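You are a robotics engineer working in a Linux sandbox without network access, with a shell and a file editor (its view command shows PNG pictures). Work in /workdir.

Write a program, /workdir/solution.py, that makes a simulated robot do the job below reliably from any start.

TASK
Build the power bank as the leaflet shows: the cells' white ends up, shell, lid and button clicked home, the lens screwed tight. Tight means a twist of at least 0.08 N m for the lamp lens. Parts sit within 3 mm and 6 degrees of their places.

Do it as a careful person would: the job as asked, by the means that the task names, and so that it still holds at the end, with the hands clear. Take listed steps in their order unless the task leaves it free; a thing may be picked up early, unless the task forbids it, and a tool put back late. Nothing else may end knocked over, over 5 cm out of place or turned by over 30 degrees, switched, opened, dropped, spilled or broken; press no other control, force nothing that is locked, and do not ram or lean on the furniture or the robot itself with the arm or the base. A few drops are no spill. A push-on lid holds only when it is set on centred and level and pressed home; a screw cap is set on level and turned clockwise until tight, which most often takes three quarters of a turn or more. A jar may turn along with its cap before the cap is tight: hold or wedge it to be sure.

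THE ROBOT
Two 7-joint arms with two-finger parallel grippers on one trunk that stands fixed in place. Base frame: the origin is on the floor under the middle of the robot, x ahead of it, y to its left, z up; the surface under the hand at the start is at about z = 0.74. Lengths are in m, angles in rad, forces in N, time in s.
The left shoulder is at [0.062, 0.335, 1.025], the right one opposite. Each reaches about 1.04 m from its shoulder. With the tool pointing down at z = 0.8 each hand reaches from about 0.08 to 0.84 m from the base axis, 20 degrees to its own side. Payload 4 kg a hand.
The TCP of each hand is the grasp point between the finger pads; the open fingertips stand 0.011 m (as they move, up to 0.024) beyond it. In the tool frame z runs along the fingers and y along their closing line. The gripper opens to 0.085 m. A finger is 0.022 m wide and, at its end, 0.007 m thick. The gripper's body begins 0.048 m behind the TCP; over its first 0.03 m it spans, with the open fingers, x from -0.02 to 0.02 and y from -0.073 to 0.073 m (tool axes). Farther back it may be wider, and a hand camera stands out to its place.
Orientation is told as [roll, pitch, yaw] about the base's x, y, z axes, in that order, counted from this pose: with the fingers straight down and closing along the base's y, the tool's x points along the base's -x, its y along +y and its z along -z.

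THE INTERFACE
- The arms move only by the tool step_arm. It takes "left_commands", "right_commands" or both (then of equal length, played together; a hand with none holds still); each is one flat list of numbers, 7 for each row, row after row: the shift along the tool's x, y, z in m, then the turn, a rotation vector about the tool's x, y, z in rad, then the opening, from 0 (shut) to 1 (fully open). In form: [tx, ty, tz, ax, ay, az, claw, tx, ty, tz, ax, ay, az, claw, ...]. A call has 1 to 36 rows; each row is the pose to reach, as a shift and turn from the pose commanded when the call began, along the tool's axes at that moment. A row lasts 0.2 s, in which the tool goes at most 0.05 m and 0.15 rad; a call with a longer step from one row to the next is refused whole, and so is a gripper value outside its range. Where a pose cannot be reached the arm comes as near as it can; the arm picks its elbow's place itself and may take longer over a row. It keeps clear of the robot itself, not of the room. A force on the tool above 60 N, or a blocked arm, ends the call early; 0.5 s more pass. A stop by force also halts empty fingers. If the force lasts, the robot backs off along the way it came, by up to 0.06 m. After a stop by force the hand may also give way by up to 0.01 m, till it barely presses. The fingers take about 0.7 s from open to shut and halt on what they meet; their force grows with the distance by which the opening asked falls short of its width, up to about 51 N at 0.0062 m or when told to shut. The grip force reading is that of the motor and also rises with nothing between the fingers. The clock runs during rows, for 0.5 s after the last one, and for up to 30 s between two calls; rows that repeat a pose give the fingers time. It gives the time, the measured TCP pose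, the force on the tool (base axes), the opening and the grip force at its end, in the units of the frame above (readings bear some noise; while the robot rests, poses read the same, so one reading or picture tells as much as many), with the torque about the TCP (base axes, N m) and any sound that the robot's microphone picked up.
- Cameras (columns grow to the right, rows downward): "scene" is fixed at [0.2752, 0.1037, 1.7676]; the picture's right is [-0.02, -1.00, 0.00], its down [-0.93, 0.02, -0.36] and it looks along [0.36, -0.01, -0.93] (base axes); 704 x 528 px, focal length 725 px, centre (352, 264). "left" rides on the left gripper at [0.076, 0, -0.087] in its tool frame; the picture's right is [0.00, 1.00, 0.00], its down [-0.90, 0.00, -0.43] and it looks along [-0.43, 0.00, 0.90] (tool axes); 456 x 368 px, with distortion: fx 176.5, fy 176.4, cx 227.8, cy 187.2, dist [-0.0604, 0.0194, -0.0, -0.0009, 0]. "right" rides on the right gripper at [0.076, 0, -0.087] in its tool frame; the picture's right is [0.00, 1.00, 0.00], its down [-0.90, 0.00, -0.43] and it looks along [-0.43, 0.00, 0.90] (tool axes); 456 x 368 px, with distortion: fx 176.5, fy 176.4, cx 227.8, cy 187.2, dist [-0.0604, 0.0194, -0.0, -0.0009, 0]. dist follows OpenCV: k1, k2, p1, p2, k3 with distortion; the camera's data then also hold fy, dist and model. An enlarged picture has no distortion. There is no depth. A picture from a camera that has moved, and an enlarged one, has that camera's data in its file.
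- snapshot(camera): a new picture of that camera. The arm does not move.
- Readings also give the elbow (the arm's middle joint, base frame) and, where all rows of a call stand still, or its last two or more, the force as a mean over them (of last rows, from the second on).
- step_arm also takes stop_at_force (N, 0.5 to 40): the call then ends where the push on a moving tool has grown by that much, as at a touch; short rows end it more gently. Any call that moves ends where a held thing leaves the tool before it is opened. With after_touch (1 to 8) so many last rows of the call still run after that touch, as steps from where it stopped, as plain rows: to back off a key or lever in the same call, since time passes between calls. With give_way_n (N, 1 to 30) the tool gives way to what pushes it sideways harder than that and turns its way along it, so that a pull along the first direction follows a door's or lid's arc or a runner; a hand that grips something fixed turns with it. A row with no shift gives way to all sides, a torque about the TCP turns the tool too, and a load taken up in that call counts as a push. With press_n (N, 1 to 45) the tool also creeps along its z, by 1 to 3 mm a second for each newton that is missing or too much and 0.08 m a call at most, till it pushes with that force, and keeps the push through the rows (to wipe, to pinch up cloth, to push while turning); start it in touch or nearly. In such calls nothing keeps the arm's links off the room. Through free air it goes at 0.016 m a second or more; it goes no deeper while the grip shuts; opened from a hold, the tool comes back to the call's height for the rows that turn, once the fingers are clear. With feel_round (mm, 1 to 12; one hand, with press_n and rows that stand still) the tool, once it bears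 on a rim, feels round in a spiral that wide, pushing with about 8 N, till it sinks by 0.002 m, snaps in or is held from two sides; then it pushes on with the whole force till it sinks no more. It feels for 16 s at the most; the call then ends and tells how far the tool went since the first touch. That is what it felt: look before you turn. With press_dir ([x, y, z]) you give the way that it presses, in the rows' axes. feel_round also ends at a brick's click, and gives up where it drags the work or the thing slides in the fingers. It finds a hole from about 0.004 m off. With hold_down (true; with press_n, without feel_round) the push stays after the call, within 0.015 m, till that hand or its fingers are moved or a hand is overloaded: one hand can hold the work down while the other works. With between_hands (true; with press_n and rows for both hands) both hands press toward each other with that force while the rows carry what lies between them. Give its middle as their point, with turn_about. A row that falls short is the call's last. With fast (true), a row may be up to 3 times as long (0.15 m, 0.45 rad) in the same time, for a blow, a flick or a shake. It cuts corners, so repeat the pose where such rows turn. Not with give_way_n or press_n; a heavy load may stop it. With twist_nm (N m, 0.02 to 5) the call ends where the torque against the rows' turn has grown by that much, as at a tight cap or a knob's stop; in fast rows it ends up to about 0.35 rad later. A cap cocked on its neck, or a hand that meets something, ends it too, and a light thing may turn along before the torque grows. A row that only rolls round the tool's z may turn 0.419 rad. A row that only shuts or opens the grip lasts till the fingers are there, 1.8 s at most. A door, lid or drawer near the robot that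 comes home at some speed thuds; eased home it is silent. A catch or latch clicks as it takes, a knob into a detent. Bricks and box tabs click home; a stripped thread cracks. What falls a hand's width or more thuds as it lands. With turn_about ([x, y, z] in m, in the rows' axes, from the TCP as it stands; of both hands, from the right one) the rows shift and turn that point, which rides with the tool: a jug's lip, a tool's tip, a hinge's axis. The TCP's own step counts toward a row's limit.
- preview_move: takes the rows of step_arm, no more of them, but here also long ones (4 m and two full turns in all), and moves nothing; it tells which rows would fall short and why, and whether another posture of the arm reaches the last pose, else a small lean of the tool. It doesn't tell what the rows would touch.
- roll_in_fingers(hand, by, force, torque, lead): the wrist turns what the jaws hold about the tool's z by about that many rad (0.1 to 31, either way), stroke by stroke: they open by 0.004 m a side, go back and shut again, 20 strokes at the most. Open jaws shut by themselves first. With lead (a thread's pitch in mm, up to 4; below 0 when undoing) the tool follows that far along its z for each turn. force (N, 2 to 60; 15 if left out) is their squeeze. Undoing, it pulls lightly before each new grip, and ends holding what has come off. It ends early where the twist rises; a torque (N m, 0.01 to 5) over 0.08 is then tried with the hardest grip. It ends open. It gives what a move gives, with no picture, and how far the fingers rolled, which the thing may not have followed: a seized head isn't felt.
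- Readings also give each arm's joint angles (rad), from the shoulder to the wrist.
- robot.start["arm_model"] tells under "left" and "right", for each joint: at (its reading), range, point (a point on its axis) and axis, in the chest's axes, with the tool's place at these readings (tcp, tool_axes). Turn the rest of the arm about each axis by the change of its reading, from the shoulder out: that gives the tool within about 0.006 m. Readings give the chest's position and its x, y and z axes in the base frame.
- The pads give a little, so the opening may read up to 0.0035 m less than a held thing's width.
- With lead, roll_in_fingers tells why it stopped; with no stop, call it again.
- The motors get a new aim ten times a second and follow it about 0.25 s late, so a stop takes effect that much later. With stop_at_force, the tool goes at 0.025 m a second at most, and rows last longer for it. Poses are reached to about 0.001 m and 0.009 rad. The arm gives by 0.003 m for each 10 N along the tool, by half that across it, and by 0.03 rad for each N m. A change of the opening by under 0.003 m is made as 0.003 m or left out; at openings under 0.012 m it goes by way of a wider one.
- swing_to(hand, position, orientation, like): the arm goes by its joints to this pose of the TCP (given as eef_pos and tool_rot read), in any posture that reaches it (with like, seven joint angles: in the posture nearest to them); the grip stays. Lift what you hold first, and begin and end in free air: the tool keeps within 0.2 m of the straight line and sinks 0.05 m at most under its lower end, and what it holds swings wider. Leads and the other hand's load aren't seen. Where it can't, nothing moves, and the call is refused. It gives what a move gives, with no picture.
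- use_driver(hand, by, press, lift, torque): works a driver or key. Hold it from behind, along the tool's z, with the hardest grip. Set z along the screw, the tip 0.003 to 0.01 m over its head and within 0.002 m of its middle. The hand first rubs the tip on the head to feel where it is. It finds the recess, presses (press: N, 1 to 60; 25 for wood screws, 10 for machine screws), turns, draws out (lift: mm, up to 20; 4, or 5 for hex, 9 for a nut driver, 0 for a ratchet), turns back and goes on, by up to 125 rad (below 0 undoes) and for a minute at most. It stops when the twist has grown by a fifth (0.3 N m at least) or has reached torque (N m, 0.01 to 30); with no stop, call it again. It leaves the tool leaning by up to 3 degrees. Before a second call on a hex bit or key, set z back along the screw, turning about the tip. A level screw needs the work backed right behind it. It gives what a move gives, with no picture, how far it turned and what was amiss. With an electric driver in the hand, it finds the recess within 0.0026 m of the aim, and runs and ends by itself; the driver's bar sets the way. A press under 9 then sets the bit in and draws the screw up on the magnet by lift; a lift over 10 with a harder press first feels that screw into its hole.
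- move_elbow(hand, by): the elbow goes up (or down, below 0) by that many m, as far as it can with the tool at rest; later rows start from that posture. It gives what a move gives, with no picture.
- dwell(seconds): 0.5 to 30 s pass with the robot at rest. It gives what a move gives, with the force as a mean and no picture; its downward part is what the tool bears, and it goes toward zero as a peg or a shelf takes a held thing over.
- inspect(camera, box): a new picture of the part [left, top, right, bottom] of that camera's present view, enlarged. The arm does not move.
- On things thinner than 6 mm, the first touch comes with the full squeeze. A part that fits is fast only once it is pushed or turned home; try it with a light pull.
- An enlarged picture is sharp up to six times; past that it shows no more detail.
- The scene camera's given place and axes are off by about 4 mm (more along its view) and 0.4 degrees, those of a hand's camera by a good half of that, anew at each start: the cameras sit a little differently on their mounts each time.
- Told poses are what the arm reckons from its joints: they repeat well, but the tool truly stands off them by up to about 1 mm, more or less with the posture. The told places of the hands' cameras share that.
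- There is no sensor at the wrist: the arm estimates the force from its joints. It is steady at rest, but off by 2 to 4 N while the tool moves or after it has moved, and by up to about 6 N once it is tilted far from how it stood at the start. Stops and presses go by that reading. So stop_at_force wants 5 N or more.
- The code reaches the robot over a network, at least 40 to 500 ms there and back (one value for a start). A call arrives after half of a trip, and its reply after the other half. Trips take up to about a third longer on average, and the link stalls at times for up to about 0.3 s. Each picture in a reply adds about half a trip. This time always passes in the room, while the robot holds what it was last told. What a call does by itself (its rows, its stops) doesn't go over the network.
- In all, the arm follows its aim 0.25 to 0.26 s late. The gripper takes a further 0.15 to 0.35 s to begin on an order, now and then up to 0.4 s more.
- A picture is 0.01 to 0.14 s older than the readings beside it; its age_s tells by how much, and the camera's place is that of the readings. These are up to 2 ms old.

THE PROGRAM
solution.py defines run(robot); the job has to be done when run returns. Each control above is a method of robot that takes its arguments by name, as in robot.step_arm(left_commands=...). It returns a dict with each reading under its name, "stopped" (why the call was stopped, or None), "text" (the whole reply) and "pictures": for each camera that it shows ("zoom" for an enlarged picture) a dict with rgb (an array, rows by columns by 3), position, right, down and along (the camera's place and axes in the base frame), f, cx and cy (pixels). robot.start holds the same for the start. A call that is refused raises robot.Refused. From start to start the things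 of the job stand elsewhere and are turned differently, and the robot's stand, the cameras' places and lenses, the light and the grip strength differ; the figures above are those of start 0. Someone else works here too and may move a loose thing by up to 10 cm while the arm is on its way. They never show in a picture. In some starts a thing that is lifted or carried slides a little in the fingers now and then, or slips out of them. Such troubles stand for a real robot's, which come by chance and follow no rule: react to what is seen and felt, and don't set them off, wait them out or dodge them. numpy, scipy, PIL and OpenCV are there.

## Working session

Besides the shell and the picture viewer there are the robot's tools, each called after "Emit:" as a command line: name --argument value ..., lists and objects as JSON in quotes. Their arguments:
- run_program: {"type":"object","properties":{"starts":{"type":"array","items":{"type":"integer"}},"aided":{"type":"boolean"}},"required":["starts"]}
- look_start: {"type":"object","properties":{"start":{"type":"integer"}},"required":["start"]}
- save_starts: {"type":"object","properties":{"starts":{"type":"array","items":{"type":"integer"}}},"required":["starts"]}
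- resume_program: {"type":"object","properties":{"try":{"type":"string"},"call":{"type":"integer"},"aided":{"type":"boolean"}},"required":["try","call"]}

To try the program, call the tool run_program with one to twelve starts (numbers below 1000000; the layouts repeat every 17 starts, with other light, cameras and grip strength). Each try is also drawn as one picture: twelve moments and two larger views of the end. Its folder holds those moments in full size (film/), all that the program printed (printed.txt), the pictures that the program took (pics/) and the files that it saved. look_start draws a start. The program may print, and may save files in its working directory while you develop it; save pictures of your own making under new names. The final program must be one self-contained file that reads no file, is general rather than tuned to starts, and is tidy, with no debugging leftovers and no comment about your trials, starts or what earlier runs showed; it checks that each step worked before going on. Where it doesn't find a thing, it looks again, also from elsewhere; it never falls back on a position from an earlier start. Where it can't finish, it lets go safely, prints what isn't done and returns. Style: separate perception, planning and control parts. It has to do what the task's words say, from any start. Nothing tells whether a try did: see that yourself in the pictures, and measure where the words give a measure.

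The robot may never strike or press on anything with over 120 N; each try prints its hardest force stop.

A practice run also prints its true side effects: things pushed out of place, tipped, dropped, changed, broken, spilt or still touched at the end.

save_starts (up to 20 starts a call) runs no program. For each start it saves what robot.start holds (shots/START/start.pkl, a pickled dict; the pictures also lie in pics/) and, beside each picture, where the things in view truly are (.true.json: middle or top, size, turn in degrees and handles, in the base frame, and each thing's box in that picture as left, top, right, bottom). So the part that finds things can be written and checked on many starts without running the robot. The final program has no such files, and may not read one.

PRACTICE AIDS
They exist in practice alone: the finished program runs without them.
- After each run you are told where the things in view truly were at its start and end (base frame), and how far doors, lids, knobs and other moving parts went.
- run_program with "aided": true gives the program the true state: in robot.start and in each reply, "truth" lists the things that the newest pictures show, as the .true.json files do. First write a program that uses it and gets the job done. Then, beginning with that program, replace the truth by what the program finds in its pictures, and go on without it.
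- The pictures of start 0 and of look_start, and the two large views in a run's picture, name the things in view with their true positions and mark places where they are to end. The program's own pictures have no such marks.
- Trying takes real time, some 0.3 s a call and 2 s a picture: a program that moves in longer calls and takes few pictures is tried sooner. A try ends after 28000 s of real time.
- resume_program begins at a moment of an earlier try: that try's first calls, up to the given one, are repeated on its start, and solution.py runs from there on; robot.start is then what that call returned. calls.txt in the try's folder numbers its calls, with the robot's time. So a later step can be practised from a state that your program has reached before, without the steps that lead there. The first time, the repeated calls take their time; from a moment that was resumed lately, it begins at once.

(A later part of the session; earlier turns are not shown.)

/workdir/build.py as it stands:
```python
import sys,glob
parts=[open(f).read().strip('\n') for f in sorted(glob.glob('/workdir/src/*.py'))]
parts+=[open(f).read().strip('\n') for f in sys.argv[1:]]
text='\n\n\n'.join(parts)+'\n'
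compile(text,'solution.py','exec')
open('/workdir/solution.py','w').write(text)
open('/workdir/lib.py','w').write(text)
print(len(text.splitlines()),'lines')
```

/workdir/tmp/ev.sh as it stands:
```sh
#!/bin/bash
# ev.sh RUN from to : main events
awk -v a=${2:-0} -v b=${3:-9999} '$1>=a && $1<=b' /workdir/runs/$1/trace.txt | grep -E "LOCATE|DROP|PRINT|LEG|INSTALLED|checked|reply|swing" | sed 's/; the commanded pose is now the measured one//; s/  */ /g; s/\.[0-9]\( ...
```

Emit:
run_program --starts '[112,113,114,115,116,117,118,119,120,121,122,123]' --aided false

```text
start 112: the program ran to its end; ended at 885 s after 405 calls; force stops 0; side effects: none; picture: runs/029_start112/film.png
truly, at the start (base frame, m): lithium cell middle [0.523, 0.015, 0.778], turned -88.0 degrees; lithium cell middle [0.5, 0.085, 0.778], turned -101.0 degrees; lithium cell middle [0.451, 0.196, 0.772], turned 30.0 degrees; lithium cell middle [0.704, -0.054, 0.778], turned 8.0 degrees; lithium cell middle [0.636, 0.098, 0.778], turned 3.0 degrees; lithium cell middle [0.563, 0.392, 0.749], turned -180.0 degrees; contact cover middle [0.694, 0.126, 0.755], turned 93.0 degrees; charging board middle [0.685, -0.13, 0.759], turned -90.0 degrees; power bank shell middle [0.598, -0.139, 0.774], turned -15.0 degrees; power bank lid middle [0.525, -0.057, 0.756], turned 179.0 degrees; power button middle [0.515, -0.267, 0.753], turned -95.0 degrees; lamp lens middle [0.5, -0.145, 0.755], turned -67.0 degrees; cell holder middle [0.595, 0.03, 0.756], turned -90.0 degrees; green work mat middle [0.61, 0.03, 0.747], turned -90.0 degrees
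truly, at the end (base frame, m): lithium cell middle [0.607, 0.006, 0.783], turned -150.0 degrees; lithium cell middle [0.584, 0.03, 0.783], turned -72.0 degrees; lithium cell middle [0.607, 0.031, 0.783], turned 15.0 degrees; lithium cell middle [0.584, 0.007, 0.783], turned 35.0 degrees; lithium cell middle [0.608, 0.054, 0.783], turned -73.0 degrees; lithium cell middle [0.584, 0.055, 0.783], turned -169.0 degrees; contact cover middle [0.596, 0.03, 0.818], turned 90.0 degrees; charging board middle [0.596, 0.031, 0.825], turned -90.0 degrees; power bank shell middle [0.596, 0.03, 0.795], turned 90.0 degrees; power bank lid middle [0.596, 0.03, 0.838], turned -90.0 degrees; power button middle [0.595, 0.003, 0.844], turned -90.0 degrees; lamp lens middle [0.596, 0.053, 0.852], turned -50.0 degrees; mini computer middle [0.492, 0.647, 0.774], turned -90.0 degrees; white plug middle [0.377, 0.619, 0.751], turned -90.0 degrees; white plug middle [0.377, 0.711, 0.751], turned -90.0 degrees; white lead middle [0.284, 0.665, 0.749]
calls 405 sim 885 cpu 87 elbow-wall 0.23

start 113: the program ran to its end; ended at 1694 s after 660 calls; force stops 0; side effects: none; picture: runs/029_start113/film.png
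truly, at the start (base frame, m): lithium cell middle [0.472, -0.074, 0.749], turned -90.0 degrees; lithium cell middle [0.581, 0.109, 0.778], turned -83.0 degrees; lithium cell middle [0.553, 0.354, 0.778], turned 31.0 degrees; lithium cell middle [0.633, 0.147, 0.778], turned -73.0 degrees; lithium cell middle [0.748, 0.154, 0.778], turned -2.0 degrees; lithium cell middle [0.617, 0.302, 0.778], turned 170.0 degrees; contact cover middle [0.743, 0.29, 0.755], turned -68.0 degrees; charging board middle [0.735, -0.08, 0.759], turned -90.0 degrees; power bank shell middle [0.731, 0.034, 0.774], turned 85.0 degrees; power bank lid middle [0.788, -0.252, 0.755], turned 165.0 degrees; power button middle [0.494, -0.25, 0.747], turned 100.0 degrees; lamp lens middle [0.799, -0.18, 0.755], turned 145.0 degrees; cell holder middle [0.645, 0.08, 0.756], turned -90.0 degrees; green work mat middle [0.66, 0.08, 0.747], turned -90.0 degrees
truly, at the end (base frame, m): lithium cell middle [0.634, 0.056, 0.783], turned 79.0 degrees; lithium cell middle [0.658, 0.08, 0.783], turned -82.0 degrees; lithium cell middle [0.657, 0.104, 0.783], turned -61.0 degrees; lithium cell middle [0.635, 0.079, 0.783], turned -58.0 degrees; lithium cell middle [0.635, 0.103, 0.783], turned -143.0 degrees; lithium cell middle [0.658, 0.056, 0.783], turned 79.0 degrees; contact cover middle [0.646, 0.08, 0.818], turned -89.0 degrees; power bank shell middle [0.646, 0.08, 0.795], turned -90.0 degrees; power bank lid middle [0.646, 0.08, 0.838], turned -90.0 degrees; power button middle [0.646, 0.053, 0.844], turned -90.0 degrees; lamp lens middle [0.646, 0.103, 0.852], turned -152.0 degrees; white plug middle [0.427, 0.669, 0.751], turned -90.0 degrees; mini computer middle [0.542, 0.697, 0.774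], turned -90.0 degrees; white lead middle [0.333, 0.715, 0.749]
#99 cell: stopped in row 4 (left hand): the held thing left the tool; the commanded pose is now the measured one
#139 cell: stopped in row 11 (left hand): the held thing left the tool; the commanded pose is now the measured one
#323 cell: stopped in row 6 (left hand): the held thing left the tool; the commanded pose is now the measured one
calls 660 sim 1694 cpu 190 elbow-wall 0.19

start 114: the program ran to its end; ended at 1100 s after 477 calls; force stops 0; side effects: none; picture: runs/029_start114/film.png
truly, at the start (base frame, m): lithium cell middle [0.541, -0.002, 0.778], turned -18.0 degrees; lithium cell middle [0.541, 0.282, 0.778], turned -13.0 degrees; lithium cell middle [0.554, 0.063, 0.778], turned 146.0 degrees; lithium cell middle [0.747, 0.134, 0.778], turned -54.0 degrees; lithium cell middle [0.8, -0.013, 0.778], turned -123.0 degrees; lithium cell middle [0.624, 0.351, 0.778], turned 83.0 degrees; contact cover middle [0.706, 0.265, 0.755], turned -65.0 degrees; charging board middle [0.735, -0.08, 0.759], turned -90.0 degrees; power bank shell middle [0.616, -0.044, 0.774], turned 36.0 degrees; power bank lid middle [0.764, -0.251, 0.756], turned -84.0 degrees; power button middle [0.483, -0.128, 0.747], turned 59.0 degrees; lamp lens middle [0.498, -0.07, 0.752], turned -42.0 degrees; cell holder middle [0.645, 0.08, 0.756], turned -90.0 degrees; green work mat middle [0.66, 0.08, 0.747], turned -90.0 degrees
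truly, at the end (base frame, m): lithium cell middle [0.634, 0.08, 0.783], turned 10.0 degrees; lithium cell middle [0.658, 0.056, 0.783], turned -103.0 degrees; lithium cell middle [0.657, 0.08, 0.783], turned 144.0 degrees; lithium cell middle [0.658, 0.104, 0.783], turned -98.0 degrees; lithium cell middle [0.634, 0.056, 0.783], turned 127.0 degrees; contact cover middle [0.646, 0.08, 0.818], turned -90.0 degrees; charging board middle [0.646, 0.079, 0.825], turned -90.0 degrees; power bank shell middle [0.646, 0.08, 0.795], turned -90.0 degrees; power bank lid middle [0.646, 0.08, 0.838], turned -90.0 degrees; power button middle [0.646, 0.053, 0.844], turned 90.0 degrees; lamp lens middle [0.646, 0.103, 0.852], turned -55.0 degrees; white plug middle [0.427, 0.669, 0.751], turned -90.0 degrees; mini computer middle [0.542, 0.697, 0.774], turned -90.0 degrees
calls 477 sim 1100 cpu 124 elbow-wall 0.19

start 115: the program ran to its end; ended at 823 s after 375 calls; force stops 0; side effects: none; picture: runs/029_start115/film.png
truly, at the start (base frame, m): lithium cell middle [0.491, 0.112, 0.778], turned -79.0 degrees; lithium cell middle [0.487, 0.338, 0.778], turned -4.0 degrees; lithium cell middle [0.499, 0.282, 0.778], turned -32.0 degrees; lithium cell middle [0.739, -0.026, 0.778], turned -148.0 degrees; lithium cell middle [0.68, 0.131, 0.778], turned 11.0 degrees; lithium cell middle [0.646, 0.361, 0.778], turned -17.0 degrees; contact cover middle [0.629, 0.228, 0.755], turned 167.0 degrees; charging board middle [0.685, -0.08, 0.759], turned -90.0 degrees; power bank shell middle [0.565, -0.085, 0.783], turned -94.0 degrees; power bank lid middle [0.704, -0.23, 0.756], turned -98.0 degrees; power button middle [0.433, -0.196, 0.747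], turned 24.0 degrees; lamp lens middle [0.582, -0.239, 0.755], turned 85.0 degrees; cell holder middle [0.595, 0.08, 0.756], turned -90.0 degrees; green work mat middle [0.61, 0.08, 0.747], turned -90.0 degrees; power bank leaflet middle [0.883, 0.133, 0.873], turned -91.0 degrees
truly, at the end (base frame, m): lithium cell middle [0.607, 0.104, 0.783], turned 157.0 degrees; lithium cell middle [0.606, 0.056, 0.783], turned -94.0 degrees; lithium cell middle [0.584, 0.08, 0.783], turned -19.0 degrees; lithium cell middle [0.584, 0.104, 0.783], turned -121.0 degrees; lithium cell middle [0.607, 0.08, 0.783], turned 0.0 degrees; lithium cell middle [0.584, 0.056, 0.783], turned 30.0 degrees; contact cover middle [0.595, 0.08, 0.818], turned 90.0 degrees; charging board middle [0.595, 0.08, 0.825], turned -90.0 degrees; power bank shell middle [0.595, 0.08, 0.795], turned -91.0 degrees; power bank lid middle [0.595, 0.08, 0.838], turned -90.0 degrees; power button middle [0.595, 0.053, 0.844], turned 0.0 degrees; lamp lens middle [0.595, 0.103, 0.852], turned 101.0 degrees; mini computer middle [0.492, 0.697, 0.774], turned -90.0 degrees; white plug middle [0.377, 0.669, 0.751], turned -90.0 degrees; white lead middle [0.283, 0.715, 0.749]
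#111 cell: stopped in row 12 (left hand): the held thing left the tool; the commanded pose is now the measured one
calls 375 sim 823 cpu 86 elbow-wall 0.19

start 116: the program ran to its end; ended at 954 s after 441 calls; force stops 0; side effects: none; picture: runs/029_start116/film.png
truly, at the start (base frame, m): lithium cell middle [0.552, -0.006, 0.778], turned -75.0 degrees; lithium cell middle [0.527, 0.423, 0.778], turned 75.0 degrees; lithium cell middle [0.592, 0.279, 0.778], turned 23.0 degrees; lithium cell middle [0.769, 0.194, 0.778], turned -159.0 degrees; lithium cell middle [0.71, 0.212, 0.778], turned 3.0 degrees; lithium cell middle [0.683, 0.447, 0.778], turned 127.0 degrees; contact cover middle [0.702, 0.301, 0.755], turned 154.0 degrees; charging board middle [0.735, -0.03, 0.759], turned -90.0 degrees; power bank shell middle [0.645, 0.009, 0.774], turned 40.0 degrees; power bank lid middle [0.653, -0.203, 0.756], turned -170.0 degrees; power button middle [0.511, -0.176, 0.753], turned 51.0 degrees; lamp lens middle [0.781, -0.152, 0.755], turned 78.0 degrees; cell holder middle [0.645, 0.13, 0.756], turned -90.0 degrees; green work mat middle [0.66, 0.13, 0.747], turned -90.0 degrees
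truly, at the end (base frame, m): lithium cell middle [0.635, 0.13, 0.783], turned -43.0 degrees; lithium cell middle [0.658, 0.106, 0.783], turned -30.0 degrees; lithium cell middle [0.658, 0.13, 0.783], turned 7.0 degrees; lithium cell middle [0.635, 0.106, 0.783], turned -69.0 degrees; lithium cell middle [0.658, 0.153, 0.783], turned -72.0 degrees; lithium cell middle [0.635, 0.154, 0.783], turned 67.0 degrees; contact cover middle [0.647, 0.129, 0.818], turned 90.0 degrees; charging board middle [0.647, 0.129, 0.825], turned -90.0 degrees; power bank shell middle [0.646, 0.129, 0.795], turned -90.0 degrees; power bank lid middle [0.646, 0.129, 0.838], turned -90.0 degrees; power button middle [0.646, 0.102, 0.844], turned 90.0 degrees; lamp lens middle [0.646, 0.152, 0.852], turned 125.0 degrees; white plug middle [0.427, 0.719, 0.751], turned -90.0 degrees; mini computer middle [0.542, 0.747, 0.774], turned -90.0 degrees; white lead middle [0.334, 0.765, 0.749]
calls 441 sim 954 cpu 81 elbow-wall 0.15

start 117: the program ran to its end; ended at 718 s after 333 calls; force stops 0; side effects: none; picture: runs/029_start117/film.png
truly, at the start (base frame, m): lithium cell middle [0.537, 0.335, 0.778], turned 72.0 degrees; lithium cell middle [0.49, 0.164, 0.778], turned -136.0 degrees; lithium cell middle [0.491, 0.093, 0.778], turned 50.0 degrees; lithium cell middle [0.686, -0.029, 0.778], turned -48.0 degrees; lithium cell middle [0.638, 0.101, 0.778], turned -133.0 degrees; lithium cell middle [0.738, 0.278, 0.778], turned 12.0 degrees; contact cover middle [0.677, 0.245, 0.755], turned 76.0 degrees; charging board middle [0.685, -0.13, 0.759], turned -90.0 degrees; power bank shell middle [0.576, -0.147, 0.774], turned -140.0 degrees; power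 bank lid middle [0.697, -0.309, 0.755], turned 154.0 degrees; power button middle [0.469, -0.193, 0.753], turned -161.0 degrees; lamp lens middle [0.584, -0.266, 0.755], turned -24.0 degrees; cell holder middle [0.595, 0.03, 0.756], turned -90.0 degrees; green work mat middle [0.61, 0.03, 0.747], turned -90.0 degrees; power bank leaflet middle [0.89, -0.02, 0.873], turned -90.0 degrees
truly, at the end (base frame, m): lithium cell middle [0.607, 0.054, 0.783], turned -18.0 degrees; lithium cell middle [0.607, 0.03, 0.783], turned -150.0 degrees; lithium cell middle [0.584, 0.007, 0.783], turned 50.0 degrees; lithium cell middle [0.608, 0.006, 0.783], turned 14.0 degrees; lithium cell middle [0.584, 0.054, 0.783], turned -149.0 degrees; lithium cell middle [0.584, 0.03, 0.783], turned 13.0 degrees; contact cover middle [0.596, 0.031, 0.818], turned -89.0 degrees; charging board middle [0.596, 0.03, 0.825], turned -89.0 degrees; power bank shell middle [0.595, 0.031, 0.795], turned 90.0 degrees; power bank lid middle [0.595, 0.031, 0.838], turned -90.0 degrees; power button middle [0.596, 0.004, 0.844], turned -180.0 degrees; lamp lens middle [0.595, 0.054, 0.852], turned -9.0 degrees; mini computer middle [0.492, 0.647, 0.774], turned -90.0 degrees; white plug middle [0.377, 0.619, 0.751], turned -90.0 degrees; white plug middle [0.377, 0.711, 0.751], turned -90.0 degrees; white lead middle [0.284, 0.665, 0.749]
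calls 333 sim 718 cpu 49 elbow-wall 0.23

start 118: the program ran to its end; ended at 769 s after 361 calls; force stops 0; side effects: none; picture: runs/029_start118/film.png
truly, at the start (base frame, m): lithium cell middle [0.532, 0.084, 0.778], turned -149.0 degrees; lithium cell middle [0.515, 0.357, 0.778], turned -28.0 degrees; lithium cell middle [0.503, 0.302, 0.778], turned -84.0 degrees; lithium cell middle [0.676, 0.027, 0.778], turned -48.0 degrees; lithium cell middle [0.717, 0.076, 0.778], turned 125.0 degrees; lithium cell middle [0.715, 0.264, 0.778], turned -146.0 degrees; contact cover middle [0.654, 0.246, 0.755], turned -109.0 degrees; charging board middle [0.685, -0.13, 0.759], turned -90.0 degrees; power bank shell middle [0.582, -0.126, 0.774], turned -67.0 degrees; power bank lid middle [0.693, -0.278, 0.756], turned 42.0 degrees; power button middle [0.475, -0.257, 0.753], turned 164.0 degrees; lamp lens middle [0.502, -0.098, 0.755], turned 29.0 degrees; cell holder middle [0.595, 0.03, 0.756], turned -90.0 degrees; green work mat middle [0.61, 0.03, 0.747], turned -90.0 degrees; white plug middle [0.377, 0.619, 0.751], turned -90.0 degrees; mini computer middle [0.492, 0.647, 0.774], turned -90.0 degrees
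truly, at the end (base frame, m): lithium cell middle [0.607, 0.054, 0.783], turned 151.0 degrees; lithium cell middle [0.607, 0.007, 0.783], turned -116.0 degrees; lithium cell middle [0.584, 0.055, 0.783], turned -130.0 degrees; lithium cell middle [0.584, 0.03, 0.783], turned -20.0 degrees; lithium cell middle [0.607, 0.03, 0.783], turned -174.0 degrees; contact cover middle [0.596, 0.031, 0.818], turned 90.0 degrees; charging board middle [0.596, 0.03, 0.825], turned -90.0 degrees; power bank shell middle [0.596, 0.031, 0.795], turned 90.0 degrees; power bank lid middle [0.596, 0.031, 0.838], turned -90.0 degrees; power button middle [0.596, 0.004, 0.844], turned -180.0 degrees; lamp lens middle [0.595, 0.054, 0.852], turned -19.0 degrees; mini computer middle [0.492, 0.647, 0.774], turned -90.0 degrees; white plug middle [0.377, 0.619, 0.751], turned -90.0 degrees; white lead middle [0.283, 0.665, 0.749]
calls 361 sim 769 cpu 64 elbow-wall 0.23

start 119: the program ran to its end; ended at 890 s after 423 calls; force stops 0; side effects: none; picture: runs/029_start119/film.png
truly, at the start (base frame, m): lithium cell middle [0.587, 0.458, 0.778], turned -87.0 degrees; lithium cell middle [0.518, -0.009, 0.778], turned -137.0 degrees; lithium cell middle [0.522, 0.434, 0.778], turned 77.0 degrees; lithium cell middle [0.616, 0.251, 0.778], turned -112.0 degrees; lithium cell middle [0.742, 0.118, 0.778], turned -96.0 degrees; lithium cell middle [0.694, 0.437, 0.778], turned 158.0 degrees; contact cover middle [0.74, 0.315, 0.755], turned -104.0 degrees; charging board middle [0.735, -0.03, 0.759], turned -90.0 degrees; power bank shell middle [0.615, -0.035, 0.783], turned -94.0 degrees; power bank lid middle [0.758, -0.204, 0.756], turned 164.0 degrees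; power button middle [0.523, -0.179, 0.753], turned -148.0 degrees; lamp lens middle [0.644, -0.192, 0.755], turned -164.0 degrees; white plug middle [0.427, 0.719, 0.751], turned -90.0 degrees; cell holder middle [0.645, 0.13, 0.756], turned -90.0 degrees; mini computer middle [0.542, 0.747, 0.774], turned -90.0 degrees; green work mat middle [0.66, 0.13, 0.747], turned -90.0 degrees
truly, at the end (base frame, m): lithium cell middle [0.657, 0.154, 0.783], turned 169.0 degrees; lithium cell middle [0.634, 0.13, 0.783], turned -94.0 degrees; lithium cell middle [0.657, 0.107, 0.783], turned -28.0 degrees; lithium cell middle [0.657, 0.131, 0.783], turned -112.0 degrees; lithium cell middle [0.635, 0.107, 0.783], turned -6.0 degrees; lithium cell middle [0.634, 0.154, 0.783], turned 98.0 degrees; contact cover middle [0.646, 0.131, 0.818], turned 90.0 degrees; charging board middle [0.646, 0.131, 0.825], turned -90.0 degrees; power bank shell middle [0.646, 0.131, 0.795], turned -90.0 degrees; power bank lid middle [0.646, 0.131, 0.838], turned -90.0 degrees; power button middle [0.646, 0.104, 0.844], turned -90.0 degrees; lamp lens middle [0.646, 0.154, 0.852], turned 168.0 degrees; white plug middle [0.427, 0.719, 0.751], turned -90.0 degrees; mini computer middle [0.542, 0.747, 0.774], turned -90.0 degrees; white lead middle [0.333, 0.765, 0.749]; white plug middle [0.427, 0.811, 0.751], turned -90.0 degrees
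calls 423 sim 890 cpu 101 elbow-wall 0.16

start 120: the program ran to its end; ended at 1015 s after 432 calls; force stops 0; side effects: none; picture: runs/029_start120/film.png
truly, at the start (base frame, m): lithium cell middle [0.606, 0.177, 0.778], turned 76.0 degrees; lithium cell middle [0.587, 0.121, 0.778], turned 165.0 degrees; lithium cell middle [0.5, 0.356, 0.772], turned 136.0 degrees; lithium cell middle [0.731, 0.006, 0.778], turned -134.0 degrees; lithium cell middle [0.747, 0.095, 0.778], turned 179.0 degrees; lithium cell middle [0.695, 0.339, 0.778], turned 107.0 degrees; contact cover middle [0.769, 0.199, 0.755], turned 44.0 degrees; charging board middle [0.735, -0.08, 0.759], turned -90.0 degrees; power bank shell middle [0.615, -0.085, 0.783], turned -94.0 degrees; power bank lid middle [0.744, -0.215, 0.756], turned 168.0 degrees; power button middle [0.532, -0.259, 0.747], turned 67.0 degrees; lamp lens middle [0.553, 0.064, 0.755], turned -152.0 degrees; cell holder middle [0.645, 0.08, 0.756], turned -90.0 degrees; green work mat middle [0.66, 0.08, 0.747], turned -90.0 degrees; mini computer middle [0.542, 0.697, 0.774], turned -90.0 degrees; white plug middle [0.427, 0.669, 0.751], turned -90.0 degrees
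truly, at the end (base frame, m): lithium cell middle [0.657, 0.056, 0.783], turned 1.0 degrees; lithium cell middle [0.634, 0.08, 0.783], turned -180.0 degrees; lithium cell middle [0.657, 0.079, 0.783], turned 108.0 degrees; lithium cell middle [0.634, 0.056, 0.783], turned -61.0 degrees; lithium cell middle [0.657, 0.104, 0.783], turned 106.0 degrees; lithium cell middle [0.634, 0.103, 0.783], turned 62.0 degrees; contact cover middle [0.646, 0.08, 0.818], turned -90.0 degrees; charging board middle [0.645, 0.08, 0.825], turned -90.0 degrees; power bank shell middle [0.646, 0.08, 0.795], turned -90.0 degrees; power bank lid middle [0.646, 0.08, 0.838], turned -90.0 degrees; power button middle [0.646, 0.053, 0.844], turned 180.0 degrees; lamp lens middle [0.646, 0.103, 0.852], turned -149.0 degrees; white plug middle [0.427, 0.669, 0.751], turned -90.0 degrees; mini computer middle [0.542, 0.697, 0.774], turned -90.0 degrees; white lead middle [0.334, 0.715, 0.749]
calls 432 sim 1015 cpu 105 elbow-wall 0.19

start 121: the program ran to its end; ended at 1343 s after 558 calls; force stops 0; side effects: none; picture: runs/029_start121/film.png
truly, at the start (base frame, m): lithium cell middle [0.428, 0.212, 0.749], turned -91.0 degrees; lithium cell middle [0.51, -0.149, 0.778], turned 161.0 degrees; lithium cell middle [0.484, 0.054, 0.778], turned 152.0 degrees; lithium cell middle [0.75, 0.042, 0.778], turned 120.0 degrees; lithium cell middle [0.621, 0.121, 0.778], turned -26.0 degrees; lithium cell middle [0.632, 0.228, 0.778], turned -99.0 degrees; contact cover middle [0.707, -0.049, 0.755], turned -39.0 degrees; charging board middle [0.685, -0.23, 0.759], turned -90.0 degrees; power bank shell middle [0.611, -0.283, 0.774], turned 96.0 degrees; power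 bank lid middle [0.629, -0.403, 0.756], turned -37.0 degrees; power button middle [0.48, -0.301, 0.753], turned 157.0 degrees; lamp lens middle [0.531, -0.078, 0.755], turned 40.0 degrees; cell holder middle [0.595, -0.07, 0.756], turned -90.0 degrees; green work mat middle [0.61, -0.07, 0.747], turned -90.0 degrees; mini computer middle [0.492, 0.547, 0.774], turned -90.0 degrees; white plug middle [0.377, 0.519, 0.751], turned -90.0 degrees
truly, at the end (base frame, m): lithium cell middle [0.584, -0.046, 0.783], turned 87.0 degrees; lithium cell middle [0.584, -0.093, 0.783], turned 102.0 degrees; lithium cell middle [0.607, -0.069, 0.783], turned 135.0 degrees; lithium cell middle [0.584, -0.07, 0.783], turned -11.0 degrees; lithium cell middle [0.607, -0.046, 0.783], turned -170.0 degrees; contact cover middle [0.596, -0.069, 0.818], turned 90.0 degrees; charging board middle [0.596, -0.07, 0.825], turned -90.0 degrees; power bank shell middle [0.596, -0.069, 0.795], turned 90.0 degrees; power bank lid middle [0.596, -0.069, 0.838], turned -90.0 degrees; power button middle [0.596, -0.096, 0.844], turned -180.0 degrees; lamp lens middle [0.596, -0.046, 0.852], turned 56.0 degrees; mini computer middle [0.492, 0.547, 0.774], turned -90.0 degrees; white plug middle [0.377, 0.519, 0.751], turned -90.0 degrees; white plug middle [0.377, 0.611, 0.751], turned -90.0 degrees; white lead middle [0.283, 0.565, 0.749]; brown work mat middle [0.38, 0.775, 0.747], turned -90.0 degrees
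#47 cell: stopped in row 4 (right hand): the held thing left the tool; the commanded pose is now the measured one
#181 cell: stopped in row 5 (right hand): the held thing left the tool; the commanded pose is now the measured one
#357 board: stopped in row 10 (right hand): the held thing left the tool; the commanded pose is now the measured one
#386 board: stopped in row 10 (left hand): the held thing left the tool; the commanded pose is now the measured one
calls 558 sim 1343 cpu 242 elbow-wall 0.31

start 122: the program ran to its end; ended at 920 s after 437 calls; force stops 0; side effects: none; picture: runs/029_start122/film.png
truly, at the start (base frame, m): lithium cell middle [0.463, 0.356, 0.778], turned -162.0 degrees; lithium cell middle [0.53, 0.448, 0.778], turned -130.0 degrees; lithium cell middle [0.532, 0.191, 0.778], turned -20.0 degrees; lithium cell middle [0.706, 0.095, 0.778], turned -45.0 degrees; lithium cell middle [0.667, 0.251, 0.778], turned 96.0 degrees; lithium cell middle [0.706, 0.383, 0.778], turned 11.0 degrees; contact cover middle [0.732, 0.274, 0.755], turned 83.0 degrees; charging board middle [0.685, -0.03, 0.759], turned -90.0 degrees; power bank shell middle [0.565, -0.08, 0.774], turned 135.0 degrees; power bank lid middle [0.719, -0.167, 0.756], turned -166.0 degrees; power button middle [0.45, -0.139, 0.749], turned -113.0 degrees; lamp lens middle [0.606, -0.212, 0.752], turned 45.0 degrees; cell holder middle [0.595, 0.13, 0.756], turned -90.0 degrees; green work mat middle [0.61, 0.13, 0.747], turned -90.0 degrees
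truly, at the end (base frame, m): lithium cell middle [0.584, 0.13, 0.783], turned -161.0 degrees; lithium cell middle [0.584, 0.106, 0.783], turned -100.0 degrees; lithium cell middle [0.584, 0.154, 0.783], turned -50.0 degrees; lithium cell middle [0.607, 0.13, 0.783], turned 84.0 degrees; lithium cell middle [0.607, 0.154, 0.783], turned -79.0 degrees; contact cover middle [0.596, 0.13, 0.818], turned 90.0 degrees; charging board middle [0.597, 0.13, 0.825], turned -90.0 degrees; power bank shell middle [0.596, 0.13, 0.795], turned -90.0 degrees; power bank lid middle [0.596, 0.13, 0.838], turned -90.0 degrees; power button middle [0.596, 0.103, 0.844], turned 180.0 degrees; lamp lens middle [0.596, 0.153, 0.852], turned 45.0 degrees; mini computer middle [0.492, 0.747, 0.774], turned -90.0 degrees; white plug middle [0.377, 0.719, 0.751], turned -90.0 degrees; white lead middle [0.284, 0.765, 0.749]; white plug middle [0.377, 0.811, 0.751], turned -90.0 degrees
calls 437 sim 920 cpu 87 elbow-wall 0.16

start 123: the program ran to its end; ended at 896 s after 401 calls; force stops 0; side effects: none; picture: runs/029_start123/film.png
truly, at the start (base frame, m): lithium cell middle [0.546, -0.153, 0.778], turned 162.0 degrees; lithium cell middle [0.576, 0.231, 0.778], turned 134.0 degrees; lithium cell middle [0.576, 0.016, 0.778], turned -45.0 degrees; lithium cell middle [0.719, -0.105, 0.778], turned 100.0 degrees; lithium cell middle [0.684, 0.09, 0.778], turned 14.0 degrees; lithium cell middle [0.666, 0.266, 0.778], turned 144.0 degrees; contact cover middle [0.753, 0.06, 0.755], turned 167.0 degrees; charging board middle [0.735, -0.18, 0.759], turned -90.0 degrees; power bank shell middle [0.624, -0.134, 0.774], turned -82.0 degrees; power bank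 lid middle [0.731, -0.346, 0.756], turned -118.0 degrees; power button middle [0.541, -0.367, 0.747], turned -167.0 degrees; lamp lens middle [0.582, -0.317, 0.755], turned 116.0 degrees; cell holder middle [0.645, -0.02, 0.756], turned -90.0 degrees; green work mat middle [0.66, -0.02, 0.747], turned -90.0 degrees; power bank leaflet middle [0.925, -0.006, 0.873], turned -90.0 degrees
truly, at the end (base frame, m): lithium cell middle [0.657, -0.02, 0.783], turned 179.0 degrees; lithium cell middle [0.658, 0.004, 0.783], turned 59.0 degrees; lithium cell middle [0.657, -0.043, 0.783], turned 15.0 degrees; lithium cell middle [0.635, -0.044, 0.783], turned 128.0 degrees; lithium cell middle [0.635, -0.02, 0.783], turned 42.0 degrees; lithium cell middle [0.634, 0.004, 0.783], turned 99.0 degrees; contact cover middle [0.646, -0.02, 0.818], turned 90.0 degrees; charging board middle [0.646, -0.02, 0.825], turned -90.0 degrees; power bank shell middle [0.646, -0.02, 0.795], turned 90.0 degrees; power bank lid middle [0.646, -0.02, 0.838], turned -90.0 degrees; power button middle [0.646, -0.047, 0.844], turned 180.0 degrees; lamp lens middle [0.646, 0.003, 0.852], turned 146.0 degrees; mini computer middle [0.542, 0.597, 0.774], turned -90.0 degrees; brown work mat middle [0.43, 0.825, 0.747], turned -90.0 degrees
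calls 401 sim 896 cpu 73 elbow-wall 0.21
```

```bash
cd /workdir && python3 build.py && cmp solution.py tmp/solution_plain_027.py && python3 tmp/inside.py '029_*' && tmp/ev.sh 029_start113 60 480 | cut -c1-150 | head -70
```

```text
2152 lines
 67 151 INSTALLED cell
 67 151 LEG cell [632 147 778] t0 left w18 0>0 standing [610 169 778] c2 11.3s
 71 167 LEG cell [632 147 778] t0 left w18 0>0 seating c0 0.5s
 90 209 INSTALLED cell
 90 209 LEG cell [747 154 778] t0 left w18 15>15 standing [710 169 778] c2 10.4s
 99 238 reply step_arm stopped in row 4 (left hand): the held thing left the tool []
 99 238 PRINT cell: stopped in row 4 (left hand): the held thing left the tool
 113 275 LOCATE cell <37> <38> <39> cell [748 154 779] t0 s0.97 e72 5s
 113 275 LEG cell [748 154 779] t0 left w18 15>15 standing [710 169 778] c2 8.7s
 116 297 checked cell [748 154 779] t0 
 130 326 LEG cell [710 169 778] t0 left w18 0>0 seating c0 0.5s
 139 346 reply step_arm stopped in row 11 (left hand): the held thing left the tool ['heard: thud']
 139 346 PRINT cell: stopped in row 11 (left hand): the held thing left the tool
 158 389 LOCATE cell <49> <50> <51> cell [706. 104 755] t90 s0.87 e59 4s
 158 389 LEG cell [616 302 778] t0 left w18 0>0 standing [610 289 778] c2 11.2s
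 162 411 LEG cell [616 302 778] t0 left w18 0>0 seating c0 0.5s
 181 454 INSTALLED cell
 181 454 LEG cell [552 354 778] t0 left w18 0>0 standing [560 349 778] c2 8.1s
 185 469 LEG cell [552 354 778] t0 left w18 0>0 seating c0 0.6s
 204 514 INSTALLED cell
 204 514 LEG cell [473 -71 749] t90 left w18 0>0 standing [560 -70 755] c4 4.4s
 221 556 LEG cell [560 -70 755] t90 right w18 45>45 standing [560 -70 778] c2 3.8s
 223 569 swing left [-0 0 -0. 1 -0. 1 1]
 241 610 LEG cell [560 -70 778] t0 left w18 0>0 seating c0 0.6s
 243 624 swing right [0. 0 0. 1 0. 1 1]
 262 668 INSTALLED cell
 262 668 LEG cell [706. 104 755] t90 left w18 22>22 tipping [610 289 755] c2 2.9s
 265 679 checked cell [706. 104 755] t90 
 296 750 LOCATE cell <86> <87> <88> cell [611 290 755] t90 s0.90 e59 2s
 296 750 LEG cell [611 290 755] t90 left w18 7>0 standing [610 289 755] c4 3.7s
 299 763 checked cell [611 290 755] t90 
 313 794 LEG cell [610 289 755] t90 left w18 45>45 standing [610 289 778] c2 3.7s
 323 823 reply step_arm stopped in row 6 (left hand): the held thing left the tool []
 323 823 PRINT cell: stopped in row 6 (left hand): the held thing left the tool
 341 864 LOCATE cell <97> <98> <99> cell [610 289 778] t180 s0.97 e80 3s
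 341 864 LEG cell [610 289 778] t0 left w18 0>0 seating c0 0.3s
 344 874 checked cell [610 289 778] t0 
 360 910 INSTALLED cell
 360 910 LEG cover [742 290 755] t0 left w49 0>0 seating c0 0.3s
 379 949 INSTALLED cover
 379 949 LEG board [735 -78 759] t0 right w16 15>15 standing [610 -70 751] c2 1.7s
 381 957 swing left [-0 0 0. 1 -0. 1 1]
 399 998 LEG board [610 -70 751] t0 left w16 0>0 seating c0 0.2s
 401 1008 swing right [-0. 0 0. 1 -0. 1 1]
 420 1048 INSTALLED board
 420 1048 LEG shell [748 9 774] t90 right w74 30>30 standing [ 610 -130 774. ] c5 2.2s
 422 1057 swing left [-0 0 -0. 1 0. 1 1]
 441 1101 LEG shell [ 610 -130 774. ] t90 left w2 45>45 standing [610 -70 783. ] c2 2.1s
 443 1117 swing right [ 0. 0 0. 1 -0. 1 1]
 460 1157 LEG shell [610 -70 783. ] t0 left w56 0>0 seating c0 0.1s
 480 1208 reply step_arm ['heard: snap']
```

View /workdir/tmp/a.png

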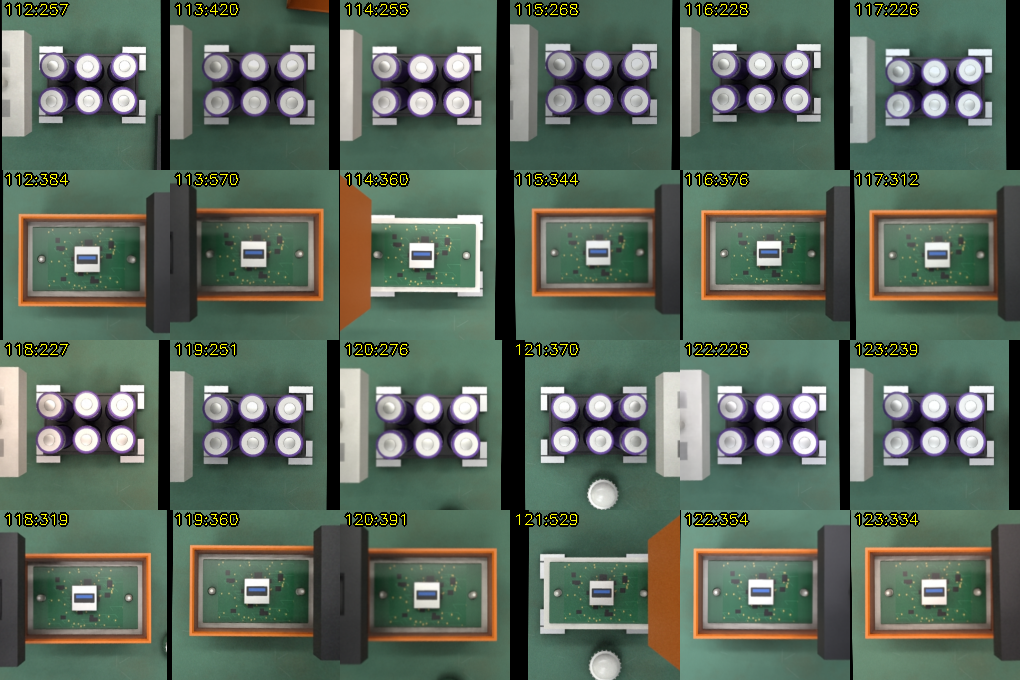

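```bash
cd /workdir; tmp/ev.sh 029_start113 480 700 | cut -c1-130 | grep -v swing | head -30; python3 build.py dev/trace.py
```

```text
 480 1208 reply step_arm ['heard: snap']
 482 1213 INSTALLED shell
 482 1213 LEG lid [ 787 -249 756] t7 right w56 13>15 standing [610 -70 756] c2 1.4s
 502 1262 LEG lid [610 -70 756] t0 left w56 0>0 seating c0 0.2s
 523 1308 INSTALLED lid
 529 1322 reply step_arm ['heard: snap']
 531 1327 LEG lens [ 799 -178 755] t0 right w28 15>15 standing [610 -70 755] c2 2.0s
 550 1372 LEG lens [610 -70 755] t0 left w28 0>0 seating c0 0.1s
 571 1475 reply roll_in_fingers the twist at the wrist rose to the torque asked for []
 573 1479 INSTALLED lens
 585 1507 LEG button [ 495. -250 747. ] t90 right w14 0>0 standing [ 560 -190 753. ] c4 1.9s
 602 1549 LEG button [ 560 -190 753. ] t90 right w14 45>45 standing [ 560 -130 753] c2 1.8s
 621 1596 LEG button [ 560 -130 753] t0 left w14 0>0 seating c0 0.2s
 651 1668 INSTALLED button
 656 1679 reply step_arm ['heard: snap']
2238 lines
```

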